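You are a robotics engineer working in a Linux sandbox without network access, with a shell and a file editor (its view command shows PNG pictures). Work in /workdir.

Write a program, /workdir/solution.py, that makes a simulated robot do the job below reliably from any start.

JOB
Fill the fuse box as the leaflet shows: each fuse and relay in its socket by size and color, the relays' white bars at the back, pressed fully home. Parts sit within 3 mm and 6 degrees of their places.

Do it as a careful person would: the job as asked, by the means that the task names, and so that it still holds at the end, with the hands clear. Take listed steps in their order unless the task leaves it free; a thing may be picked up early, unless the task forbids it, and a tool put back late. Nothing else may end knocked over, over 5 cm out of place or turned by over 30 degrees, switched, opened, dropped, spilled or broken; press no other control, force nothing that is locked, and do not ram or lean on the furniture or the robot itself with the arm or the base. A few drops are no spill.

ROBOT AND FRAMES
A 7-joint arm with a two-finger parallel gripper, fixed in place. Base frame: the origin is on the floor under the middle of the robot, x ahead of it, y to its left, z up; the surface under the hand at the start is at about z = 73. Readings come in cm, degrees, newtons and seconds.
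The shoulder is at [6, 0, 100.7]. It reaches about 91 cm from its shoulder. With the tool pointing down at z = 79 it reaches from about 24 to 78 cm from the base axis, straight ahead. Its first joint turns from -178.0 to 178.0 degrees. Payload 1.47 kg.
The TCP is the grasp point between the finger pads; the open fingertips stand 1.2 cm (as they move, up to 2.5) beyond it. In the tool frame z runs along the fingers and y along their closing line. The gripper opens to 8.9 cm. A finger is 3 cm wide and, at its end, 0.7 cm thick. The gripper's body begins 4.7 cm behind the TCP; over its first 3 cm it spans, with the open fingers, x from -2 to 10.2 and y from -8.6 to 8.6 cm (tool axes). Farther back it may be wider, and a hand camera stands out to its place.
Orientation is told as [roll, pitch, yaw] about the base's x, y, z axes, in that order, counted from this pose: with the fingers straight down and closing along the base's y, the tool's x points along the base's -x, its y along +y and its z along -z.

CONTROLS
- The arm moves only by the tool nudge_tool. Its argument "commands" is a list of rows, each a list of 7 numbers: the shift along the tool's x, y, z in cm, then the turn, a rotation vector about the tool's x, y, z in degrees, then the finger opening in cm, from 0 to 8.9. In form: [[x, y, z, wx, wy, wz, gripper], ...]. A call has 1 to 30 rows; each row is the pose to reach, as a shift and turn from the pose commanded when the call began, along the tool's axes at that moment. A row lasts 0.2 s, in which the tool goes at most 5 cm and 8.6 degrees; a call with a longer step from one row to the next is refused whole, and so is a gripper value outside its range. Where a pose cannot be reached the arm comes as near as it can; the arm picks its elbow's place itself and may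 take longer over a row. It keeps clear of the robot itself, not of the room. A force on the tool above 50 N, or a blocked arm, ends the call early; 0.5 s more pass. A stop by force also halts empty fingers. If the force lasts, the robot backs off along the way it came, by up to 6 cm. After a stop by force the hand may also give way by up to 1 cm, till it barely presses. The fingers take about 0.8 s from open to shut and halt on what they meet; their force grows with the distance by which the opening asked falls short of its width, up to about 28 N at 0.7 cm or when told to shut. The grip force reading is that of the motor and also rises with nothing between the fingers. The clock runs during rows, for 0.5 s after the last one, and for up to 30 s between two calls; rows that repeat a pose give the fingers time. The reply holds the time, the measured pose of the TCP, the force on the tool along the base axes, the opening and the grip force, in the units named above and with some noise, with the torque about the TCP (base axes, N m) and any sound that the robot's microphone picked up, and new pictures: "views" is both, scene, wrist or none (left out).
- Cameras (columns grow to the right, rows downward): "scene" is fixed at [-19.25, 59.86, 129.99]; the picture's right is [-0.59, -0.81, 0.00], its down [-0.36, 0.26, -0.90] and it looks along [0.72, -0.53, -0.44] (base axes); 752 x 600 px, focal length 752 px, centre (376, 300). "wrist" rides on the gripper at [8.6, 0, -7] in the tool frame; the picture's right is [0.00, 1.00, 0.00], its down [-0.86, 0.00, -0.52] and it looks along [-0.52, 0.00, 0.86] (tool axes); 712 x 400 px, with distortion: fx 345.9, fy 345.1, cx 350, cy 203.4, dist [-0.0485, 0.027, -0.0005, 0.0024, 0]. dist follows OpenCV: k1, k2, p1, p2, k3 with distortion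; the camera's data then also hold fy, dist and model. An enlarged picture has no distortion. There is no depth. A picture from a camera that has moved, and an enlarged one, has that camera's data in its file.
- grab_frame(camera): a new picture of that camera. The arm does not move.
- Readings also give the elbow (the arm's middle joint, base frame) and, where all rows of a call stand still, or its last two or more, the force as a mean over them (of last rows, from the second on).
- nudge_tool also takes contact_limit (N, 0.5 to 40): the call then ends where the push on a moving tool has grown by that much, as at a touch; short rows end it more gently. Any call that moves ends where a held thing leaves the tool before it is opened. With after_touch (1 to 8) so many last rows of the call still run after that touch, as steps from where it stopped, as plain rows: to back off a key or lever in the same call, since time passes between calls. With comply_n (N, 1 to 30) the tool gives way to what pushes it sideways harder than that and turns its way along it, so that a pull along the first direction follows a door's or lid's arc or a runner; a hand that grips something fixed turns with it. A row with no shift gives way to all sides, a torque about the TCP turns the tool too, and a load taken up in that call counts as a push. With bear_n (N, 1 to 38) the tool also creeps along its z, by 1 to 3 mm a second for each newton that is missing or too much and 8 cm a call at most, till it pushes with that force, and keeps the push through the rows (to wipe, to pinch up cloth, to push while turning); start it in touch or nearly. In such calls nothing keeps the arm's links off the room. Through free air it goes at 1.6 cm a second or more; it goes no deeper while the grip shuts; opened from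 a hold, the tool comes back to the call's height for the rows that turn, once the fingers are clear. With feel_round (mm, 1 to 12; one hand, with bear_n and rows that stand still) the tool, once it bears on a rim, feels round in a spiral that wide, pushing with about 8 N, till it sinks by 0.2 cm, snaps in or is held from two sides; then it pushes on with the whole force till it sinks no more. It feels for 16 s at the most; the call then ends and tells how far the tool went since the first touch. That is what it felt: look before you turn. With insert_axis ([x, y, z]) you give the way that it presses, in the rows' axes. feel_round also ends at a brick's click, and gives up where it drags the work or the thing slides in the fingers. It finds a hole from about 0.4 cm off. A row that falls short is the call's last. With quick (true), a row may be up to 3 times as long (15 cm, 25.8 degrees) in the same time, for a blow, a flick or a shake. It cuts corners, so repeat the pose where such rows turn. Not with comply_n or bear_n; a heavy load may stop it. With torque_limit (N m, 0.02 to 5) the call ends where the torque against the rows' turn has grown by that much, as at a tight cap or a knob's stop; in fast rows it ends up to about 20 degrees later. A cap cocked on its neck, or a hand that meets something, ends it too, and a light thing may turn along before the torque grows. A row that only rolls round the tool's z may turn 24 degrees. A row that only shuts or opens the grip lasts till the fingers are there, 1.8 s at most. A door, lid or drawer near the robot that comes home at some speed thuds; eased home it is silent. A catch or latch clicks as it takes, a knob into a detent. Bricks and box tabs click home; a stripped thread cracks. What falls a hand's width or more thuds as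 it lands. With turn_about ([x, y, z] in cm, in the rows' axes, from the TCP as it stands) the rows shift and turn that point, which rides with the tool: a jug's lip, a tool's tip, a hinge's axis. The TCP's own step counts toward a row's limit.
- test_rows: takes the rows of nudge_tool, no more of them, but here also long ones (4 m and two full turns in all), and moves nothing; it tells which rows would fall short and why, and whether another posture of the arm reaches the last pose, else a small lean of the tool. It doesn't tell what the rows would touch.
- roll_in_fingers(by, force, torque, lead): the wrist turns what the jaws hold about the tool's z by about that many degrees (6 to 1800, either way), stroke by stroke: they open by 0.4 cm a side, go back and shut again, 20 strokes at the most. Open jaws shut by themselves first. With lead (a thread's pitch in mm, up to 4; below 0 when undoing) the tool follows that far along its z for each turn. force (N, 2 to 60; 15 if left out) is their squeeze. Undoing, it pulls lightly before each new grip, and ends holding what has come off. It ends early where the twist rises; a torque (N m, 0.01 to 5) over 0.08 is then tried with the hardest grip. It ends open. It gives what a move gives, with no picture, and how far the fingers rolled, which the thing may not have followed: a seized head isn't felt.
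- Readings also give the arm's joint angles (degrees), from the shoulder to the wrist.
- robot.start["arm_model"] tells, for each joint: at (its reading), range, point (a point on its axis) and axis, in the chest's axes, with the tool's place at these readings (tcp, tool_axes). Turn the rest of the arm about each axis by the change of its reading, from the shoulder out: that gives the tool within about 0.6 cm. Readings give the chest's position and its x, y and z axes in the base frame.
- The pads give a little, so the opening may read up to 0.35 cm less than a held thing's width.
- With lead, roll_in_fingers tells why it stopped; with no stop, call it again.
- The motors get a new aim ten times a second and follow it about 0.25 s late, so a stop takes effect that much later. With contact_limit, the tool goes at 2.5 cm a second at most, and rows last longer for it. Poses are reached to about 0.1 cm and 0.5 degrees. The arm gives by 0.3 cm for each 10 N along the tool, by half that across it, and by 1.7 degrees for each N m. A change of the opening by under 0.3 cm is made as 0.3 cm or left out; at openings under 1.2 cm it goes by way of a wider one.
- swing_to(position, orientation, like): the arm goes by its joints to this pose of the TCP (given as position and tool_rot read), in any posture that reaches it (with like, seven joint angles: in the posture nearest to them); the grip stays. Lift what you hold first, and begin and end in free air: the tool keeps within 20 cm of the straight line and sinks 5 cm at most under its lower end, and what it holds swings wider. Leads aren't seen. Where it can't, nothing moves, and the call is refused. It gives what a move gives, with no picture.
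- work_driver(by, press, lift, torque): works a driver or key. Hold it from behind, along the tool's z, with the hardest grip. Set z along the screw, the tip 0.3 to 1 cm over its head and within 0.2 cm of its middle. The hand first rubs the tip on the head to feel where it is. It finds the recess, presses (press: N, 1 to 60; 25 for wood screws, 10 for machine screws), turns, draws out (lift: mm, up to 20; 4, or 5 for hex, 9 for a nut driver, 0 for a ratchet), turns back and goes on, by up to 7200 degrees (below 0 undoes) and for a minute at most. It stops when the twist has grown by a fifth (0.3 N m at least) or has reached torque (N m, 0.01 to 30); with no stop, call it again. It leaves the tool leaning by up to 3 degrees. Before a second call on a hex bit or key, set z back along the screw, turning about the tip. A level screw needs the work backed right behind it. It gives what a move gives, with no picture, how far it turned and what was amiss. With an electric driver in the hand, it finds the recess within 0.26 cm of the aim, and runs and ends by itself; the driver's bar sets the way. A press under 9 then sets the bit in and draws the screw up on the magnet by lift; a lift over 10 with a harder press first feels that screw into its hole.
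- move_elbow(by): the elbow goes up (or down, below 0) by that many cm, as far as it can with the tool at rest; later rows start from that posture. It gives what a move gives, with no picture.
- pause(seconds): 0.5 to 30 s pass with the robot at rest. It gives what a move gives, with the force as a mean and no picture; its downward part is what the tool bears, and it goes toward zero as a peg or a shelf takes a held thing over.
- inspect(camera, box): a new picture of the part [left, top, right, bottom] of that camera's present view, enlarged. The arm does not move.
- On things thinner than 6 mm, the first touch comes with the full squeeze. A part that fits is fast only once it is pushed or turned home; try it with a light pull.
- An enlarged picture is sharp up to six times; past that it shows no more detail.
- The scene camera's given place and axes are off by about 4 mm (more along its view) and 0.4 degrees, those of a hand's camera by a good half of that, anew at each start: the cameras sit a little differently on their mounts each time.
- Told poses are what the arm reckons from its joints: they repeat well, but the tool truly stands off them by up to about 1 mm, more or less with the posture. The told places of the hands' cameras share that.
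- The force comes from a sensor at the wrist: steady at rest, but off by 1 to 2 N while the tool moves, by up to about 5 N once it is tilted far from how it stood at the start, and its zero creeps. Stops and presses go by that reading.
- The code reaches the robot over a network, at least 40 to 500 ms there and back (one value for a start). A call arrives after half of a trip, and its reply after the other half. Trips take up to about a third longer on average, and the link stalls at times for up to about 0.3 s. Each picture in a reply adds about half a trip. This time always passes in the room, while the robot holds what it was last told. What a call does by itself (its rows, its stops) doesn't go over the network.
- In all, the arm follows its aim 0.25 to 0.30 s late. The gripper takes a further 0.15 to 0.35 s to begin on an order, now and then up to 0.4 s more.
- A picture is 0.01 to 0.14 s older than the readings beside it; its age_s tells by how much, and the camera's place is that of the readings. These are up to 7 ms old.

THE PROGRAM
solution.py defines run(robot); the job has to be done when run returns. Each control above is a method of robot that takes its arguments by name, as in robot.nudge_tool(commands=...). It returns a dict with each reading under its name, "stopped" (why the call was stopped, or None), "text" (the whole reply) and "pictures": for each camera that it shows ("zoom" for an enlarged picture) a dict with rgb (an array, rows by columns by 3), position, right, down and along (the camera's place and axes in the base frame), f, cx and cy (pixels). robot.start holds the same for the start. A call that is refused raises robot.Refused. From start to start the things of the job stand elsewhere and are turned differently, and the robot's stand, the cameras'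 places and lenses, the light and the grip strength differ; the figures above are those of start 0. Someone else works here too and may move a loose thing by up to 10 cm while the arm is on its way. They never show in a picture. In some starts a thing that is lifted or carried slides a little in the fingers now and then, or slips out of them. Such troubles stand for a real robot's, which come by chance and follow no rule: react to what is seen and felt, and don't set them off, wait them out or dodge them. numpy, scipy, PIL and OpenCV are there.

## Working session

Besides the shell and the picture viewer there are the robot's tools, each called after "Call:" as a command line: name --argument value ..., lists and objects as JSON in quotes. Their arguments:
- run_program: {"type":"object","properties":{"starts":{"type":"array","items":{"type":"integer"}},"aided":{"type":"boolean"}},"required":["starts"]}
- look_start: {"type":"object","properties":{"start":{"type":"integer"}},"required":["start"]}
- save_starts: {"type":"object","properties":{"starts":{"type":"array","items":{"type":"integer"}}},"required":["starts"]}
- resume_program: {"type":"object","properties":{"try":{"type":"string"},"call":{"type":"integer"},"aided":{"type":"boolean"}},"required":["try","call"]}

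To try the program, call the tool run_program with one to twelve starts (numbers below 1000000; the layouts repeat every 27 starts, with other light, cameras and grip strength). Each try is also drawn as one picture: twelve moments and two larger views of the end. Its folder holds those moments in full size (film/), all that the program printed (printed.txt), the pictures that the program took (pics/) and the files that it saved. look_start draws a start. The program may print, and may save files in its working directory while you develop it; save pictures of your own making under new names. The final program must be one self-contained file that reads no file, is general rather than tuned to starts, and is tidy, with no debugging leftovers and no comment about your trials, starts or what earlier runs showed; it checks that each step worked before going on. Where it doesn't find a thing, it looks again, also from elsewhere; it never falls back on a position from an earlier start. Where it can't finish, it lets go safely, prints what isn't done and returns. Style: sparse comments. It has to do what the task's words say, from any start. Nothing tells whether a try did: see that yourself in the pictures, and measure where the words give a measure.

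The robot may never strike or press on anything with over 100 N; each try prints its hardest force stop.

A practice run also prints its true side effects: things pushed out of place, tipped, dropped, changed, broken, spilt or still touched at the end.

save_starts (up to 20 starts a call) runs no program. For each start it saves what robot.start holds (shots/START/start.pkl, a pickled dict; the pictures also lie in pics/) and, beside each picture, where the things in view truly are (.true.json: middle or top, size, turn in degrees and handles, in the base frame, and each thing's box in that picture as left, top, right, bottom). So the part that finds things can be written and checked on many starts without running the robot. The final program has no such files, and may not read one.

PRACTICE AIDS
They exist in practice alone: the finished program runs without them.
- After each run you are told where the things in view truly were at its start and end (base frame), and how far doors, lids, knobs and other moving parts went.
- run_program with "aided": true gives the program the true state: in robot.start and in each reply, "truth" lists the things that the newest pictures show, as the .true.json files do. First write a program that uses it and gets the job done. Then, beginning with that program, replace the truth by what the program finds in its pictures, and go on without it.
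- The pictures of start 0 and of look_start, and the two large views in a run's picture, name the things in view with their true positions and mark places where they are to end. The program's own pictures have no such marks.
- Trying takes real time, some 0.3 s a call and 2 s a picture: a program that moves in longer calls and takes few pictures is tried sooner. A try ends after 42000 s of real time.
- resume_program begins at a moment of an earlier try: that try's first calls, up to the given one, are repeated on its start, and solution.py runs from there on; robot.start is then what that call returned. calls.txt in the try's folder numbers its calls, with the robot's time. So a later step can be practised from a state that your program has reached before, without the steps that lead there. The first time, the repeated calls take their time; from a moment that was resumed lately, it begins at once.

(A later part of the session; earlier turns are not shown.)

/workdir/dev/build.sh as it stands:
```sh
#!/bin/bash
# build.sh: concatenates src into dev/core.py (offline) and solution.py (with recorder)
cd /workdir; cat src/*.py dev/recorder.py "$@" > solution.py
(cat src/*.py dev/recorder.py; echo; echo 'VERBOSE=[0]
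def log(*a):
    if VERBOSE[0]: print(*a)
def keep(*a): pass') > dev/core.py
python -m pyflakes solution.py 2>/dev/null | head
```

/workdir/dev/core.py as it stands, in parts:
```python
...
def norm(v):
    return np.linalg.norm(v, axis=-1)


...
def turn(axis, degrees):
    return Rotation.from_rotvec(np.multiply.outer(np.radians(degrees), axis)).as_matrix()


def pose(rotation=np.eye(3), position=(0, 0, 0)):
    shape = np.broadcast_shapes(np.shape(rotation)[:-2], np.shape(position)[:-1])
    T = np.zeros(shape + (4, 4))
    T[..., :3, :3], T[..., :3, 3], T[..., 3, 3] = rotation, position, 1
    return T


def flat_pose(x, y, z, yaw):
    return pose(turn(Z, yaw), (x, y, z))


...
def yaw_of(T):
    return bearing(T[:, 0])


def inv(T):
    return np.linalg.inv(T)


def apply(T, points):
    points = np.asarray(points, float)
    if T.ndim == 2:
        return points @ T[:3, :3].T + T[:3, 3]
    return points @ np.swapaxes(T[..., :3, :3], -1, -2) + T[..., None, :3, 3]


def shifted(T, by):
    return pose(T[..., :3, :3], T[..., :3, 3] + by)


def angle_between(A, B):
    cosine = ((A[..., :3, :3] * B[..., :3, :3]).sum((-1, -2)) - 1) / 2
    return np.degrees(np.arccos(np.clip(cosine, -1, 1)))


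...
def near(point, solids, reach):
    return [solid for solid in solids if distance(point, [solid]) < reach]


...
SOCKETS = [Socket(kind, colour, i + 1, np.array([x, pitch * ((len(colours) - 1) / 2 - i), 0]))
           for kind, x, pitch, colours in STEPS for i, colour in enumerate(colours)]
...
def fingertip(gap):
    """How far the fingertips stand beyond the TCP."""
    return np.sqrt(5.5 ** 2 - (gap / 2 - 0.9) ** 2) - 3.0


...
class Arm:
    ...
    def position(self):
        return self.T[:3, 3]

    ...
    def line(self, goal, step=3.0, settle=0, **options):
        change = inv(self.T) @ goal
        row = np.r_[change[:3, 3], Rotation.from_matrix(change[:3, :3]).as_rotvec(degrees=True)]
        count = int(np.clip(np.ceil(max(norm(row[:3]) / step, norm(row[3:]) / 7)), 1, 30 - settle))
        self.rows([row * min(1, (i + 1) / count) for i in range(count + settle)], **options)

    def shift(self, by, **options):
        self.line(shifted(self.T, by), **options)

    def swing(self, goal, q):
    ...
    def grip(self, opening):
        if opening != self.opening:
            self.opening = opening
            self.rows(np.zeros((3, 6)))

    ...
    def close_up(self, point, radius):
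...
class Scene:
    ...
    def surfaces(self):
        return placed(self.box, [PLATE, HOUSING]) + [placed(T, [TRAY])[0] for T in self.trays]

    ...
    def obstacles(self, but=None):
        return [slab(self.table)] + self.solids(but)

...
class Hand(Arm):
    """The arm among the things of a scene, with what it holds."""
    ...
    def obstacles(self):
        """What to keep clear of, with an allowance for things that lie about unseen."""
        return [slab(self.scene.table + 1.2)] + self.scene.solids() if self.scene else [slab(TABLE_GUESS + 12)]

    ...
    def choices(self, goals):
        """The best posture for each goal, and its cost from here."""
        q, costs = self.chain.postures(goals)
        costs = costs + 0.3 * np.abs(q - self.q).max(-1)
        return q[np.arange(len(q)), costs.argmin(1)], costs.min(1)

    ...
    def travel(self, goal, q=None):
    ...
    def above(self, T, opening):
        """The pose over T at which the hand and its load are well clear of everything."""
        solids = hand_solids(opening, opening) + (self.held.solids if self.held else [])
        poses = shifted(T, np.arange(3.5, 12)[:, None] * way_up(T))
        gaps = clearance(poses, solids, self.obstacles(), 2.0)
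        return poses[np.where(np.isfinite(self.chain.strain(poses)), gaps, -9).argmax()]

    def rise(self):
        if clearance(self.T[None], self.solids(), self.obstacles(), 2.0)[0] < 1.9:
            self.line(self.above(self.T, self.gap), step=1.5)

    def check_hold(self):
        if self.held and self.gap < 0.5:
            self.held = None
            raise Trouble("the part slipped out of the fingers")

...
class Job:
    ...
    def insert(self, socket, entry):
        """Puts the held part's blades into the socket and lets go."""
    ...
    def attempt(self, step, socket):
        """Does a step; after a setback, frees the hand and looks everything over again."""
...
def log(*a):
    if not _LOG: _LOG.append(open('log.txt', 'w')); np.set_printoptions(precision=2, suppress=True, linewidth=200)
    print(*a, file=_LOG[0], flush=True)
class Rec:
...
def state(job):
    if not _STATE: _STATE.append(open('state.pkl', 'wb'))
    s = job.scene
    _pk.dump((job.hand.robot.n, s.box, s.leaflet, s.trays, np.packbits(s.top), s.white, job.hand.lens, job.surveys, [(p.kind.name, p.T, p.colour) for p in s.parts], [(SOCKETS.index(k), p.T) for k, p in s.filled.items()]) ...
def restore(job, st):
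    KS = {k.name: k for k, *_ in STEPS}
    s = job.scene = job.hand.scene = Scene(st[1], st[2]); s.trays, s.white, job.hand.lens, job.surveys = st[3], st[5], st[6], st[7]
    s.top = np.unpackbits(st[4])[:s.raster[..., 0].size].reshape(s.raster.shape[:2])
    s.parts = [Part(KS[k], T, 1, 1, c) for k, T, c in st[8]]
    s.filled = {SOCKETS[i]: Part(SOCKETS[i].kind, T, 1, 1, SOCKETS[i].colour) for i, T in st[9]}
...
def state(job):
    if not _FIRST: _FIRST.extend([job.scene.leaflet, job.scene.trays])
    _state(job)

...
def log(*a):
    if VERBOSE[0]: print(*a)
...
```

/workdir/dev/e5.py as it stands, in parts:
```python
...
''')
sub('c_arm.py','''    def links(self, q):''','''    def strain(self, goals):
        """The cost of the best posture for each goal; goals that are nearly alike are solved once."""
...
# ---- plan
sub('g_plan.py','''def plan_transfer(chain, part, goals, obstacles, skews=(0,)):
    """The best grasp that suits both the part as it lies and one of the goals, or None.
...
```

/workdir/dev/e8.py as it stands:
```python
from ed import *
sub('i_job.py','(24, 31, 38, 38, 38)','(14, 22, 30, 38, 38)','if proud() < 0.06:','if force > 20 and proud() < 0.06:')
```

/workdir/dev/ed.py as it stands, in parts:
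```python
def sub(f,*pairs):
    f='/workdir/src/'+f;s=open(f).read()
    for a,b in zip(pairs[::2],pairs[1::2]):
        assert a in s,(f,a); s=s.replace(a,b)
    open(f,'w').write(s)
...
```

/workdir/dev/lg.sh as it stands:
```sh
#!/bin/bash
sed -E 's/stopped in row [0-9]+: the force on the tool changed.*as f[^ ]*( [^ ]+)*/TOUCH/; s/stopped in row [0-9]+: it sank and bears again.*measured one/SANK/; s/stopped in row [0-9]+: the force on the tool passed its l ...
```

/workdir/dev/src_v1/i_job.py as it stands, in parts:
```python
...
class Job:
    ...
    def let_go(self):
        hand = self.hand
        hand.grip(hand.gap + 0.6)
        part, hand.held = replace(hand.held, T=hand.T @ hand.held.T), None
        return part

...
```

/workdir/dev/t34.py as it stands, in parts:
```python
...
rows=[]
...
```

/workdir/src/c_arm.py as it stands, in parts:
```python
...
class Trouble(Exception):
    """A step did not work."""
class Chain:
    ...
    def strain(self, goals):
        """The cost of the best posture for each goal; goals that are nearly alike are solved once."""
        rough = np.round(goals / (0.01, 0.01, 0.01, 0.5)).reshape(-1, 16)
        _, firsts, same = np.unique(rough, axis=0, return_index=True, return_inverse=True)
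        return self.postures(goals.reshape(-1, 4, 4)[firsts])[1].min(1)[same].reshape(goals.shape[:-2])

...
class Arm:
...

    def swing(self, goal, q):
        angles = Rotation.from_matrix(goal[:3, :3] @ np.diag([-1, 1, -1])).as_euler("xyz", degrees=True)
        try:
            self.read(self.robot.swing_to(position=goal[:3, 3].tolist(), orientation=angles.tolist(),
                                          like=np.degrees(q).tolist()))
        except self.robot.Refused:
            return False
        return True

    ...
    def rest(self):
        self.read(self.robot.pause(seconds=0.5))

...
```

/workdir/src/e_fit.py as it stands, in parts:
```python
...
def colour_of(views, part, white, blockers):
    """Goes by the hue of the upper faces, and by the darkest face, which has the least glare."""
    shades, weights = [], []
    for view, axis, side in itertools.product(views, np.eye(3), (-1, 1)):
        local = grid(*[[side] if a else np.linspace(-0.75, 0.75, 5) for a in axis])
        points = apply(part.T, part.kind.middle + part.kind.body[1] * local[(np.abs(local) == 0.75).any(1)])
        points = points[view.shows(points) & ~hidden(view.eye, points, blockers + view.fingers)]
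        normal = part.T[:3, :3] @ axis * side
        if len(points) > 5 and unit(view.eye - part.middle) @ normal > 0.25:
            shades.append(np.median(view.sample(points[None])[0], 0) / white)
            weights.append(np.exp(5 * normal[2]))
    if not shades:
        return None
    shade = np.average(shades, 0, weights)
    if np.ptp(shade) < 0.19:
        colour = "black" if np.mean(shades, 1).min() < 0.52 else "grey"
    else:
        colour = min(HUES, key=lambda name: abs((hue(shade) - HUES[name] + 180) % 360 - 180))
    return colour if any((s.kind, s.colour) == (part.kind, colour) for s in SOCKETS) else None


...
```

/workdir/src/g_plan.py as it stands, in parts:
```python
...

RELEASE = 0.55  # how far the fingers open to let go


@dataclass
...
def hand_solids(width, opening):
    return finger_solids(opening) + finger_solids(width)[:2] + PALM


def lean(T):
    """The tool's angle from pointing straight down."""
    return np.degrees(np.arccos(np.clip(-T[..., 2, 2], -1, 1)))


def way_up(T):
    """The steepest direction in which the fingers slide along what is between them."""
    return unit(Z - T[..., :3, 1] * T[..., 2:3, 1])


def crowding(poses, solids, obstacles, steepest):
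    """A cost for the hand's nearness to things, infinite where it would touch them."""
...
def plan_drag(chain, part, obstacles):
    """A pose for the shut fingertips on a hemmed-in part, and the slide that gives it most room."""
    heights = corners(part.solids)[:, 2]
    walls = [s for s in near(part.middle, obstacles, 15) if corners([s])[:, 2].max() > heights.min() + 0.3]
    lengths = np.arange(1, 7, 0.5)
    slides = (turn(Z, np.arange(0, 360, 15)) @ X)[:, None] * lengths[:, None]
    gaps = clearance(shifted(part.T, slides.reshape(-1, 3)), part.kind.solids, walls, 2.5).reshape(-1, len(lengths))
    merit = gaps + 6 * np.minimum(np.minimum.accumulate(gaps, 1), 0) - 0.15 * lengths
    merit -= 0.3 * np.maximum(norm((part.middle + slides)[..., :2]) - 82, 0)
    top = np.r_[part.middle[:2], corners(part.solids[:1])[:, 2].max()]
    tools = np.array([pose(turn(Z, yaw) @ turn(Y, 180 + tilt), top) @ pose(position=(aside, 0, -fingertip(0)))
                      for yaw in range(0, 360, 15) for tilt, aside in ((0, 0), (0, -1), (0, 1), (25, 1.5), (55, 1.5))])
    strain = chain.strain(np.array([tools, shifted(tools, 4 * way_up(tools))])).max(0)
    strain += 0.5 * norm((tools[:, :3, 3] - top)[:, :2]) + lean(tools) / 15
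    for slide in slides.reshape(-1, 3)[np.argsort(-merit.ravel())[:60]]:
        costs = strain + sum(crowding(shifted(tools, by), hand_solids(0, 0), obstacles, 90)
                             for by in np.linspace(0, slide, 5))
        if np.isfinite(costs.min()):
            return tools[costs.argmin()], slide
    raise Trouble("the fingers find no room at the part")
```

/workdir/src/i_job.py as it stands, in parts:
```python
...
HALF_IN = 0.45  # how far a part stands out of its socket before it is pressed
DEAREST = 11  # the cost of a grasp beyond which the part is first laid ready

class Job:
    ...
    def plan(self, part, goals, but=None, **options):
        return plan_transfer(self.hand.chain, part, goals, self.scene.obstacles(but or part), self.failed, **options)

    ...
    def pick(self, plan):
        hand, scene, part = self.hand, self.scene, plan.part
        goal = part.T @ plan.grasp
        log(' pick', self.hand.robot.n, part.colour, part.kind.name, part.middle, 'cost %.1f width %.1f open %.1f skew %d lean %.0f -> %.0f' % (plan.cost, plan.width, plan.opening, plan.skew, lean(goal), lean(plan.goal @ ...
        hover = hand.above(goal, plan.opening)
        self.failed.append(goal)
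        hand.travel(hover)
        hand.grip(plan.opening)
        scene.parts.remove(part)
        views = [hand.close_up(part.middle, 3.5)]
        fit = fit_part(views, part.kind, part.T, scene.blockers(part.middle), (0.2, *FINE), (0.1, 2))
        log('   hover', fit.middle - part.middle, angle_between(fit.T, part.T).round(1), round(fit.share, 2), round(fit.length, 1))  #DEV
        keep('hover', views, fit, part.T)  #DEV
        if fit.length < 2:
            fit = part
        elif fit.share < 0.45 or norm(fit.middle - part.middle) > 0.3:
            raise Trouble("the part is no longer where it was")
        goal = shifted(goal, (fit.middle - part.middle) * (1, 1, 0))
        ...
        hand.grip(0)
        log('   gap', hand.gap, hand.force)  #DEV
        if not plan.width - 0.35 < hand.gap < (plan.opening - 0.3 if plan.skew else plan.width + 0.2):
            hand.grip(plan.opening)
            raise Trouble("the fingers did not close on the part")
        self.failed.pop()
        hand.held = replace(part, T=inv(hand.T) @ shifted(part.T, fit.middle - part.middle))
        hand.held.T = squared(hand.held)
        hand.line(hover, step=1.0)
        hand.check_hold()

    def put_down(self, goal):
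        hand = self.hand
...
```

```bash
cd /workdir && cat dev/ed.py && python - <<'E'
import sys;sys.path.insert(0,'dev')
from ed import *
sub('e_fit','"""Goes by the hue of the upper faces, and by the darkest face, which has the least glare."""','"""Goes mostly by the upper faces and by the darker ones, which have the least glare."""',
 'weights.append(np.exp(5 * normal[2]))','weights.append(np.exp(3 * normal[2] - 5.5 * shades[-1].min()))','.min() < 0.52 else','.min() < 0.48 else')
E
grep -n "5.5 \* shades" src/e_fit.py
cat > dev/stuck1.py <<'E'


def run(robot):
    robot = Rec(robot)
    hand = Hand(robot); hand.opening = 0
    P = flat_pose(50.6, -34.55, 74.8, 86)
    def tell(w, pic=True):
        tq = robot.last.get('torque')
        if pic: hand.close_up(P[:3, 3], 4)
        tr = [(x['centre'], x['tilt']) for x in robot.last.get('truth') or [] if x['name'] in ('orange maxi fuse', 'yellow maxi fuse')]
        print(w, hand.position.round(1), hand.force, tq, hand.gap, (hand.stopped or '')[:30], tr)
    def arc(pivot, axis, degrees, **o):
        Rs = turn(axis, np.linspace(0, degrees, 13)[1:])
        ch = inv(hand.T) @ pose(Rs, pivot - Rs @ pivot) @ hand.T
        hand.rows(np.c_[ch[:, :3, 3], Rotation.from_matrix(ch[:, :3, :3]).as_rotvec(degrees=True)], **o)
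    hand.grip(4.1); hand.shift(6 * Z)
    T0 = P @ pose(turn(Z, -90) @ turn(Y, 180), (0, -0.3, fingertip(2.9)))
    (q,), _ = hand.choices(shifted(T0, 6 * Z)[None])
    hand.swing(shifted(T0, 6 * Z), q)
    hand.line(shifted(T0, 0.5 * Z), step=0.5, settle=1, contact_limit=6)
    for i in range(8):
        s = (1, -1)[i % 2]
        hand.grip(3.5)
        hand.line(pose(T0[:3, :3], np.r_[hand.position[:2], T0[2, 3] + 0.05]), step=0.2, contact_limit=5)
        hand.grip(0); tell('shut')
        if not 2.6 < hand.gap < 3.3: break
        axis = s * np.cross(Z, T0[:3, 1])
        arc(apply(hand.T, (0, s * 2.15, fingertip(2.9))), axis, 20, contact_limit=25); tell(' out')
        arc(apply(hand.T, (0, 0, fingertip(2.9))), axis, -angle_between(hand.T, T0), contact_limit=25)
    hand.shift(2 * Z, step=.5); tell('lift')
E
dev/build.sh dev/stuck1.py
```

```text
def sub(f,*pairs):
    f='/workdir/src/'+f;s=open(f).read()
    for a,b in zip(pairs[::2],pairs[1::2]):
        assert a in s,(f,a); s=s.replace(a,b)
    open(f,'w').write(s)
def cut(f,a,b,new):
    f='/workdir/src/'+f;s=open(f).read();i=s.index(a);j=s.index(b,i) if b else len(s);open(f,'w').write(s[:i]+new+s[j:])Traceback (most recent call last):
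  File "<stdin>", line 3, in <module>
  File "/workdir/dev/ed.py", line 2, in sub
    f='/workdir/src/'+f;s=open(f).read()
                          ~~~~^^^
FileNotFoundError: [Errno 2] No such file or directory: '/workdir/src/e_fit'
```

Call:
resume_program --try "017_start24" --call 236 --aided true

```text
start 24: the program ran to its end; ended at 480 s after 60 calls; force stops 0; side effects: none; picture: runs/023_start24/film.png
truly, at the start (base frame, cm): black large relay middle [45.7, -41.9, 74.4], turned -124.0 degrees; grey large relay middle [74.1, -47.1, 74.4], turned -92.0 degrees; grey large relay middle [63.5, 28.5, 75.5], turned 180.0 degrees; black large relay middle [78.7, 25.6, 74.4], turned -144.0 degrees; blue small relay middle [70.8, -20.2, 73.8], turned -110.0 degrees; black small relay middle [46.8, 20.9, 73.8], turned -166.0 degrees; blue small relay middle [74.8, -36.0, 73.8], turned 15.0 degrees; black small relay middle [77.0, 33.3, 73.8], turned 146.0 degrees; pink cartridge fuse middle [80.8, -29.0, 73.6], turned 76.0 degrees; green cartridge fuse middle [69.1, 34.3, 75.3], turned 90.0 degrees; red cartridge fuse middle [49.1, 37.7, 73.6], turned -167.0 degrees; pink cartridge fuse middle [63.5, 34.3, 75.3], turned 90.0 degrees; yellow cartridge fuse middle [57.9, 19.8, 75.3], turned -90.0 degrees; green cartridge fuse middle [65.5, 15.8, 73.6], turned -54.0 degrees; orange maxi fuse middle [50.6, -34.7, 75.4], turned 86.0 degrees; yellow maxi fuse middle [58.6, -21.9, 75.3], turned -94.0 degrees
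truly, at the end (base frame, cm): black large relay middle [45.7, -41.9, 74.4], turned -124.0 degrees; grey large relay middle [74.1, -47.1, 74.4], turned -92.0 degrees; grey large relay middle [63.5, 28.5, 75.5], turned 180.0 degrees; black large relay middle [78.7, 25.6, 74.4], turned -144.0 degrees; blue small relay middle [70.8, -20.2, 73.8], turned -110.0 degrees; black small relay middle [46.8, 20.9, 73.8], turned -166.0 degrees; blue small relay middle [74.8, -36.0, 73.8], turned 15.0 degrees; black small relay middle [77.0, 33.3, 73.8], turned 146.0 degrees; pink cartridge fuse middle [80.8, -29.0, 73.6], turned 76.0 degrees; green cartridge fuse middle [69.1, 34.3, 75.3], turned 90.0 degrees; red cartridge fuse middle [49.1, 37.7, 73.6], turned -167.0 degrees; pink cartridge fuse middle [63.5, 34.3, 75.3], turned 90.0 degrees; yellow cartridge fuse middle [57.9, 19.8, 75.3], turned -90.0 degrees; green cartridge fuse middle [65.5, 15.8, 73.6], turned -54.0 degrees; orange maxi fuse middle [47.8, -35.0, 74.1], turned 109.0 degrees; yellow maxi fuse middle [58.9, -22.0, 75.3], turned -95.0 degrees
shut [ 50.9 -34.6  77.4] [-0.7  1.2  0.3] [-0.02, -0.09, 0.0] 2.88  [([50.6, -34.7, 75.4], 0), ([58.6, -22.0, 75.3], 0)]
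 out [ 51.  -33.8  78.1] [-1.5 -0.9  2.9] [0.87, -0.08, 0.07] 3.15  [([50.6, -34.5, 75.9], 10), ([58.6, -21.9, 75.4], 1)]
shut [ 50.9 -34.5  77.4] [-0.9 -1.9  0.6] [-0.05, -0.09, 0.0] 2.92  [([50.6, -34.6, 75.5], 2), ([58.6, -21.9, 75.3], 0)]
 out [ 50.9 -35.5  78.1] [-3.2 -1.8  3.3] [-0.72, 0.09, -0.03] 2.92  [([50.6, -35.0, 76.4], 17), ([58.7, -22.7, 79.4], 15)]
shut [ 50.9 -34.6  77.4] [-0.5  0.9  1.2] [0.05, -0.07, -0.02] 2.92  [([50.5, -34.6, 75.7], 2), ([58.7, -22.0, 75.3], 0)]
 out [ 51.  -33.7  78.2] [-0.5 -1.   2.6] [0.83, -0.07, -0.02] 3.15  [([50.6, -34.4, 76.1], 10), ([58.7, -22.0, 75.4], 1)]
shut [ 50.9 -34.5  77.4] [-1.  -1.4  0.8] [-0.13, -0.05, -0.01] 2.92  [([50.6, -34.6, 75.8], 2), ([58.7, -22.0, 75.3], 0)]
 out [ 50.9 -35.5  78.1] [-1.9 -2.7  2. ] [-0.66, 0.02, -0.09] 2.92  [([50.5, -35.1, 76.6], 18), ([58.8, -22.7, 79.3], 14)]
shut [ 50.9 -34.6  77.3] [-0.4  0.8  1. ] [0.03, -0.03, -0.03] 2.92  [([50.5, -34.6, 75.9], 1), ([58.8, -22.1, 75.3], 0)]
 out [ 51.  -33.7  78.2] [-1.9 -1.   2.9] [0.88, -0.14, 0.07] 3.08  [([50.6, -34.3, 76.4], 12), ([58.8, -22.0, 75.4], 1)]
shut [ 50.9 -34.4  77.4] [-0.2 -0.1  1. ] [-0.08, -0.02, -0.03] 2.92  [([50.6, -34.5, 76.1], 2), ([58.8, -22.0, 75.3], 0)]
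 out [ 50.8 -35.5  78.1] [-1.2 -2.2  2.7] [-0.67, 0.02, -0.04] 2.92  [([50.5, -35.2, 76.8], 18), ([58.7, -22.7, 79.2], 14)]
shut [ 50.9 -34.6  77.3] [-0.1  0.5  0.7] [-0.01, -0.03, -0.02] 2.92  [([50.5, -34.7, 76.2], 1), ([58.7, -22.1, 75.3], 0)]
 out [ 50.9 -33.6  77.8] [-0.5 -0.1 -1.8] [0.08, -0.1, -0.05] 2.88  [([50.5, -34.1, 76.6], 19), ([58.7, -22.1, 75.3], 0)]
shut [ 50.9 -34.4  77.3] [-0.4  0.3  0.3] [-0.05, -0.07, -0.01] 0.0  [([47.8, -35.0, 74.1], 115), ([58.9, -22.0, 75.3], 0)]
lift [ 50.9 -34.4  79.3] [-0.4  0.3  0.2] [-0.05, -0.08, 0.0] 0.0  [([47.8, -35.0, 74.1], 115), ([58.9, -22.0, 75.3], 0)]
```

```bash
cd /workdir && python - <<'E'
import sys;sys.path.insert(0,'dev')
from ed import *
sub('e_fit.py','"""Goes by the hue of the upper faces, and by the darkest face, which has the least glare."""','"""Goes mostly by the upper faces and by the darker ones, which have the least glare."""',
 'weights.append(np.exp(5 * normal[2]))','weights.append(np.exp(3 * normal[2] - 5.5 * shades[-1].min()))','.min() < 0.52 else','.min() < 0.48 else')
sub('c_arm.py','''    def swing(self, goal, q):''','''    def tilt(self, degrees, pivot, **options):
        """Turns the tool about its x axis, through a point of its frame."""
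        steps = [(0, 0, 0, angle, 0, 0) for angle in np.linspace(0, degrees, 13)[1:]]
        self.rows(steps, turn_about=[float(v) for v in pivot], **options)

    def swing(self, goal, q):''')
sub('i_job.py','''        hand.travel(hover)
        hand.grip(plan.opening)
''','''        hand.travel(hover)
        unladen = hand.force[2]
        hand.grip(plan.opening)
''','''        hand.line(hover, step=1.0)
        hand.check_hold()

''','''        if not self.lift(unladen):
            hand.let_go()
            hand.rise()
            self.pry(part)
            raise Trouble("the part was wedged in its tray")
        hand.line(hover, step=1.0)
        hand.check_hold()

    def lift(self, unladen):
        """Lifts a part a little, and lowers it again if something heavy hangs on it."""
        hand, start = self.hand, self.hand.T
        hand.shift(1.6 * way_up(start), step=0.6, settle=1)
        log('   load', round(unladen - hand.force[2], 1))  #DEV
        if unladen - hand.force[2] > HEAVY:
            hand.rest()
        free = unladen - hand.force[2] <= HEAVY
        if not free:
            hand.line(start, step=0.4, contact_limit=10)
        return free

    def pry(self, part):
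        """Levers a wedged part out of its tray, stroke by stroke, over one fingertip."""
        hand, scene = self.hand, self.scene
        trays = near(part.middle, scene.surfaces[2:], 2)
        if not trays or part.T[2, 2] < 0.9:
            raise Trouble("the part is caught")
        tool, width, side = plan_pry(hand.chain, part, trays[0], scene.obstacles(part), self.failed)
        log(' pry', hand.robot.n, part.middle, width, side)  #DEV
        self.failed.append(tool)
        hand.travel(hand.above(tool, width + 1))
        unladen = hand.force[2]
        hand.grip(width + 1)
        for _ in range(20):
            hand.line(tool, step=0.3, contact_limit=5)
            if norm(hand.position - tool[:3, 3]) > 0.4:
                break
            hand.grip(0)
            if abs(hand.gap - width) > 0.4:
                break
            hand.tilt(side * STROKE, (0, side * (width / 2 + 0.7), fingertip(width)), contact_limit=20)
            log('   stroke', hand.position - tool[:3, 3], hand.force, hand.robot.last.get('torque'), hand.gap, hand.stopped)  #DEV
            hand.tilt(-side * angle_between(hand.T, tool), Z * fingertip(width), contact_limit=20)
            if self.lift(unladen):
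                hand.held = replace(part, T=inv(tool) @ shifted(part.T, 0.6 * Z))
                return hand.check_hold()
            hand.grip(width + 0.6)
        hand.grip(width + 1)
        raise Trouble("the part could not be levered out of its tray")

''','''DEAREST = 11 ''','''HEAVY = 1.7  # a load on the tool that no part alone can be, in newtons
DEAREST = 11 ''')
sub('g_plan.py','''RELEASE = 0.55  # how far the fingers open to let go
''','''RELEASE = 0.55  # how far the fingers open to let go
STROKE = 20  # how far the hand tilts to lever a part out
''','''    raise Trouble("the fingers find no room at the part")
''','''    raise Trouble("the fingers find no room at the part")


def plan_pry(chain, part, tray, obstacles, failed):
    """An upright grasp with the fingertips on the tray, its width, and the side to tilt it to."""
    options, middle = [], apply(tray[0], Z * tray[1][2])
    foot = flat_pose(*part.middle[:2], middle[2] + 0.05, yaw_of(part.T))
    for yaw, side in itertools.product((90, 270, 0, 180), (-1, 1)):
        across = yaw % 180 == 0
        width = part.kind.size[across]
        tips = foot @ pose(turn(Z, yaw) @ turn(Y, 180) @ turn(X, (0, side * STROKE)), np.outer((0, 0.8), Z))
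        tools = tips @ pose(position=-Z * fingertip(width))
        cost = crowding(shifted(tools, 0.3 * Z), hand_solids(width, width + 0.6), obstacles, 90) + chain.strain(tools)
        tried = sum(abs(T[:3, 1] @ tools[0, :3, 1]) > 0.9 and lean(T) < 5 for T in failed)
        inward = side * tools[0, :3, 1] @ (middle - part.middle)
        options.append((cost.sum() + 4 * across + 6 * tried - 0.3 * inward, tools[0], width, side))
    cost, *best = min(options, key=lambda option: option[0])
    if not np.isfinite(cost):
        raise Trouble("the fingers find no room at the part")
    return best
''')
E
python - <<'E'
import numpy as np
from scipy.spatial.transform import Rotation as R
# tool +x rotation: where does the hand's body (-z) go?
print(R.from_rotvec([20,0,0],degrees=True).apply([0,0,-1]))
E
dev/build.sh
```

```text
[ 0.          0.34202014 -0.93969262]
```

```bash
cd /workdir && python - <<'E'
import sys;sys.path.insert(0,'dev')
import pickle,base64,zlib
f=open('runs/017_start24/state.pkl','rb');st=pickle.load(f);print(st[0])
open('dev/stuck1.py','w').write(f'''
import base64, zlib
def _work3(self):
    restore(self, _pk.loads(zlib.decompress(base64.b64decode({base64.b64encode(zlib.compress(pickle.dumps(st)))!r}))))
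    for socket in SOCKETS:
        if socket.colour == 'orange':
            self.failed = []
            for _ in range(4):
                if socket not in self.scene.filled: self.attempt(self.fill, socket)
Job.work = _work3
''')
E
dev/build.sh dev/stuck1.py
```

```text
229
```

Call:
resume_program --try "017_start24" --call 229 --aided true

```text
start 24: the program ran to its end; ended at 798 s after 238 calls; force stops 1, the hardest at 50 N; side effects: none; picture: runs/024_start24/film.png
truly, at the start (base frame, cm): black large relay middle [45.7, -41.9, 74.4], turned -124.0 degrees; grey large relay middle [74.1, -47.1, 74.4], turned -92.0 degrees; grey large relay middle [63.5, 28.5, 75.5], turned 180.0 degrees; black large relay middle [78.7, 25.6, 74.4], turned -144.0 degrees; blue small relay middle [70.8, -20.2, 73.8], turned -110.0 degrees; black small relay middle [46.8, 20.9, 73.8], turned -166.0 degrees; blue small relay middle [74.8, -36.0, 73.8], turned 15.0 degrees; black small relay middle [77.0, 33.3, 73.8], turned 146.0 degrees; pink cartridge fuse middle [80.8, -29.0, 73.6], turned 76.0 degrees; green cartridge fuse middle [69.1, 34.3, 75.3], turned 90.0 degrees; red cartridge fuse middle [49.1, 37.7, 73.6], turned -167.0 degrees; pink cartridge fuse middle [63.5, 34.3, 75.3], turned 90.0 degrees; yellow cartridge fuse middle [57.9, 19.8, 75.3], turned -90.0 degrees; green cartridge fuse middle [65.5, 15.8, 73.6], turned -54.0 degrees; orange maxi fuse middle [50.6, -34.7, 75.4], turned 86.0 degrees; yellow maxi fuse middle [58.6, -21.9, 75.3], turned -94.0 degrees
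truly, at the end (base frame, cm): black large relay middle [45.7, -41.9, 74.4], turned -124.0 degrees; grey large relay middle [74.1, -47.1, 74.4], turned -92.0 degrees; grey large relay middle [63.5, 28.5, 75.5], turned 180.0 degrees; black large relay middle [78.7, 25.6, 74.4], turned -144.0 degrees; blue small relay middle [70.8, -20.2, 73.8], turned -110.0 degrees; black small relay middle [46.8, 20.9, 73.8], turned -166.0 degrees; blue small relay middle [74.8, -36.0, 73.8], turned 15.0 degrees; black small relay middle [77.0, 33.3, 73.8], turned 146.0 degrees; pink cartridge fuse middle [80.8, -29.0, 73.6], turned 76.0 degrees; green cartridge fuse middle [69.1, 34.3, 75.3], turned 90.0 degrees; red cartridge fuse middle [49.1, 37.7, 73.6], turned -167.0 degrees; pink cartridge fuse middle [63.5, 34.3, 75.3], turned 90.0 degrees; yellow cartridge fuse middle [57.9, 19.8, 75.3], turned -90.0 degrees; green cartridge fuse middle [65.5, 15.8, 73.6], turned -54.0 degrees; orange maxi fuse middle [58.5, -5.1, 77.7], turned 180.0 degrees; yellow maxi fuse middle [58.7, -21.8, 75.3], turned -93.0 degrees
maxi fuse 1 (orange): the part was wedged in its tray
Not done: large relay 1 (black), large relay 2 (grey), large relay 3 (grey), large relay 4 (black), small relay 1 (blue), small relay 2 (black), small relay 3 (blue), small relay 4 (black), cartridge fuse 1 (pink), cartridge fuse 2 (green), cartridge fuse 3 (red), cartridge fuse 4 (pink), cartridge fuse 5 (yellow), cartridge fuse 6 (green), maxi fuse 2 (yellow), maxi fuse 3 (blue), maxi fuse 4 (green), maxi fuse 6 (yellow)
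```

```bash
cd /workdir && dev/lg.sh 024_start24 170 | grep -v settle | head -90
```

```text
SOCKET maxi fuse 1 (orange) call 1 time (250, 1, 114)
 pick 1 orange maxi fuse [ 50.59 -34.55 75.97] cost 1.5 width 0.9 open 2.1 skew 0 lean 0 -> 0
 hover [0.02 0.01 0.03] 1.0 0.88 10.7
 gap 0.92 [0.4 0.1 0.3]
 load 4.1
 pry 12 [ 50.59 -34.55 75.97] 2.9 -1
 stroke [0.06 0.86 0.76] [-0.3 -3.3 2.8] [0.76, 0.04, -0.03] 3.13 None
 load 4.0
 stroke [-0.1 0.95 0.72] [-1.1 -2.4 3.7] [0.9, -0.02, 0.03] 3.08 None
 load 3.5
 stroke [0.02 0.89 0.82] [-1.1 -1.4 3.1] [0.89, -0.07, 0.08] 3.08 None
 load 4.2
 stroke [0.07 0.85 0.95] [-1.1 -0.7 4. ] [1.04, -0.08, 0.01] 3.08 None
 load 4.2
 stroke [0.05 0.88 0.81] [-0.6 -2.6 3.7] [0.92, -0.06, 0.04] 2.97 None
 load 3.4
 stroke [0.01 0.98 0.49] [-0.2 0.4 -2.2] [-0.02, -0.03, 0.01] 2.88 None
 load -0.2
TROUBLE 60 the part was wedged in its tray 
 held [ 0.03 -0.15 0.02] [-0.18 0.57 0.82] 0.87 12.5 
 seen [44.4 8.57 75.28] 3 orange maxi fuse [46.49 10.35 73.46] [ 0. 1. -0.01] 0.91 45
leaflet 1.3943259510276276 [81.13 0.28 72.99] -2.0747592573390863
 survey 125 18 18 24 [array([ 58.21, -27.41]), array([63.51, 28.6 ])]
 seen [46.44 10.31 73.79] 3 orange maxi fuse [46.53 10.35 73.46] [ 0. -1. -0.01] 0.93 47
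 seen [ 52.78 -24.17 75.59] 3 orange maxi fuse [ 52.98 -24.29 75.86] [-0. 0.01 1. ] 0.96 31
SOCKET maxi fuse 1 (orange) call 143 time (594, 42, 947)
 pick 143 orange maxi fuse [ 52.98 -24.29 75.86] cost 1.5 width 0.9 open 2.1 skew 0 lean 0 -> 0
 hover [-0.02 0.02 0.06] 1.0 0.87 10.9
 gap 0.87 [-0.5 0.2 0.4]
 load 0.4
 box error [-0.01 -0.01 -0.01] 9 0.002
 held [-0.02 -0.03 -0.02] [0.59 0.09 0.19] 0.92 7.4 
 held [-0.01 0.01 0.02] [ 0.37 -0.07 0.07] 0.91 7.4 
 over 161 [ 0.03 -0.01 0.23] [ 0.36 0.13 -0.1 ] [-0.5 0.5 0.3] None 
 down 162 [ 0.06 -0.01 -0.22] [ 0.36 0.13 -0.1 ] [ 0. -0.2 1.1] TOUCH 
 felt 163 [ 0.08 0. -0.73] [0.07 2.13 0.09] [0.3 0. 0.5] SANK 
 touch [ 0.01 -0.01 0.42] [-0.1 0.2 1. ]
 press 171 [0.05 0.03 0.39] [-4.1 -0.1 14.8] None
 press 172 [0.05 0.04 0.36] [-3.3 -0.5 22.8] None
 press 173 [ 0.07 0.01 -0.02] [-0.3 0.4 0.5] snap LIMIT 50
SOCKET maxi fuse 5 (orange) call 174 time (659, 46, 947)
 pick 174 orange maxi fuse [46.53 10.35 73.46] cost 3.2 width 2.9 open 4.1 skew 0 lean 1 -> 0
 hover [-0.03 0.04 -0.03] 1.0 0.96 15.5
 gap 2.88 [-0.1 0.3 0.5]
 load 0.4
 held [-0.02 -0. -0.04] [ 0.81 -0.6 -0.41] 0.94 12.4 
 seen [44.43 8.6 73.44] 3 orange maxi fuse [44.43 8.56 73.45] [ 0. 1. -0.01] 0.93 47
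 pick 199 orange maxi fuse [44.43 8.56 73.45] cost 7.9 width 2.9 open 4.1 skew 0 lean 65 -> 25
 hover [-0.08 -0.01 -0.01] 0.3 0.93 16.4
 gap 2.88 [-0.6 0.8 0.5]
 load -0.2
 REFUSED 212 swing_to
 box error [ 0.01 -0.02 -0.02] 12 0.004
 held [-0.03 0.03 -0.03] [-0.26 -0.02 0.05] 0.92 15.0 
 held [0.03 0.02 0.03] [ 0.48 0.17 -0.31] 0.95 14.4 
 over 224 [ 0.03 -0.01 0.21] [ 0.61 0.24 -0.15] [-0.6 0.5 0.3] None 
 down 225 [-0.02 -0.01 -0.39] [ 0.71 0.24 -0.25] [ 0.3 -0.1 -2.2] TOUCH 
 touch [ 0.03 -0.04 0.54] [-1. 0.7 1.1]
 press 233 [ 0.04 -0. -0.03] [-1.9 0.3 10.7] snap None
 press 234 [ 0.05 -0.03 -0.05] [-2.9 0.6 22.2] None
```

```bash
cd /workdir && cp -r src dev/src_v3 && dev/build.sh; df -h /workdir | tail -1
```

```text
/dev/vda        252G  2.1G   80G   3% /
```

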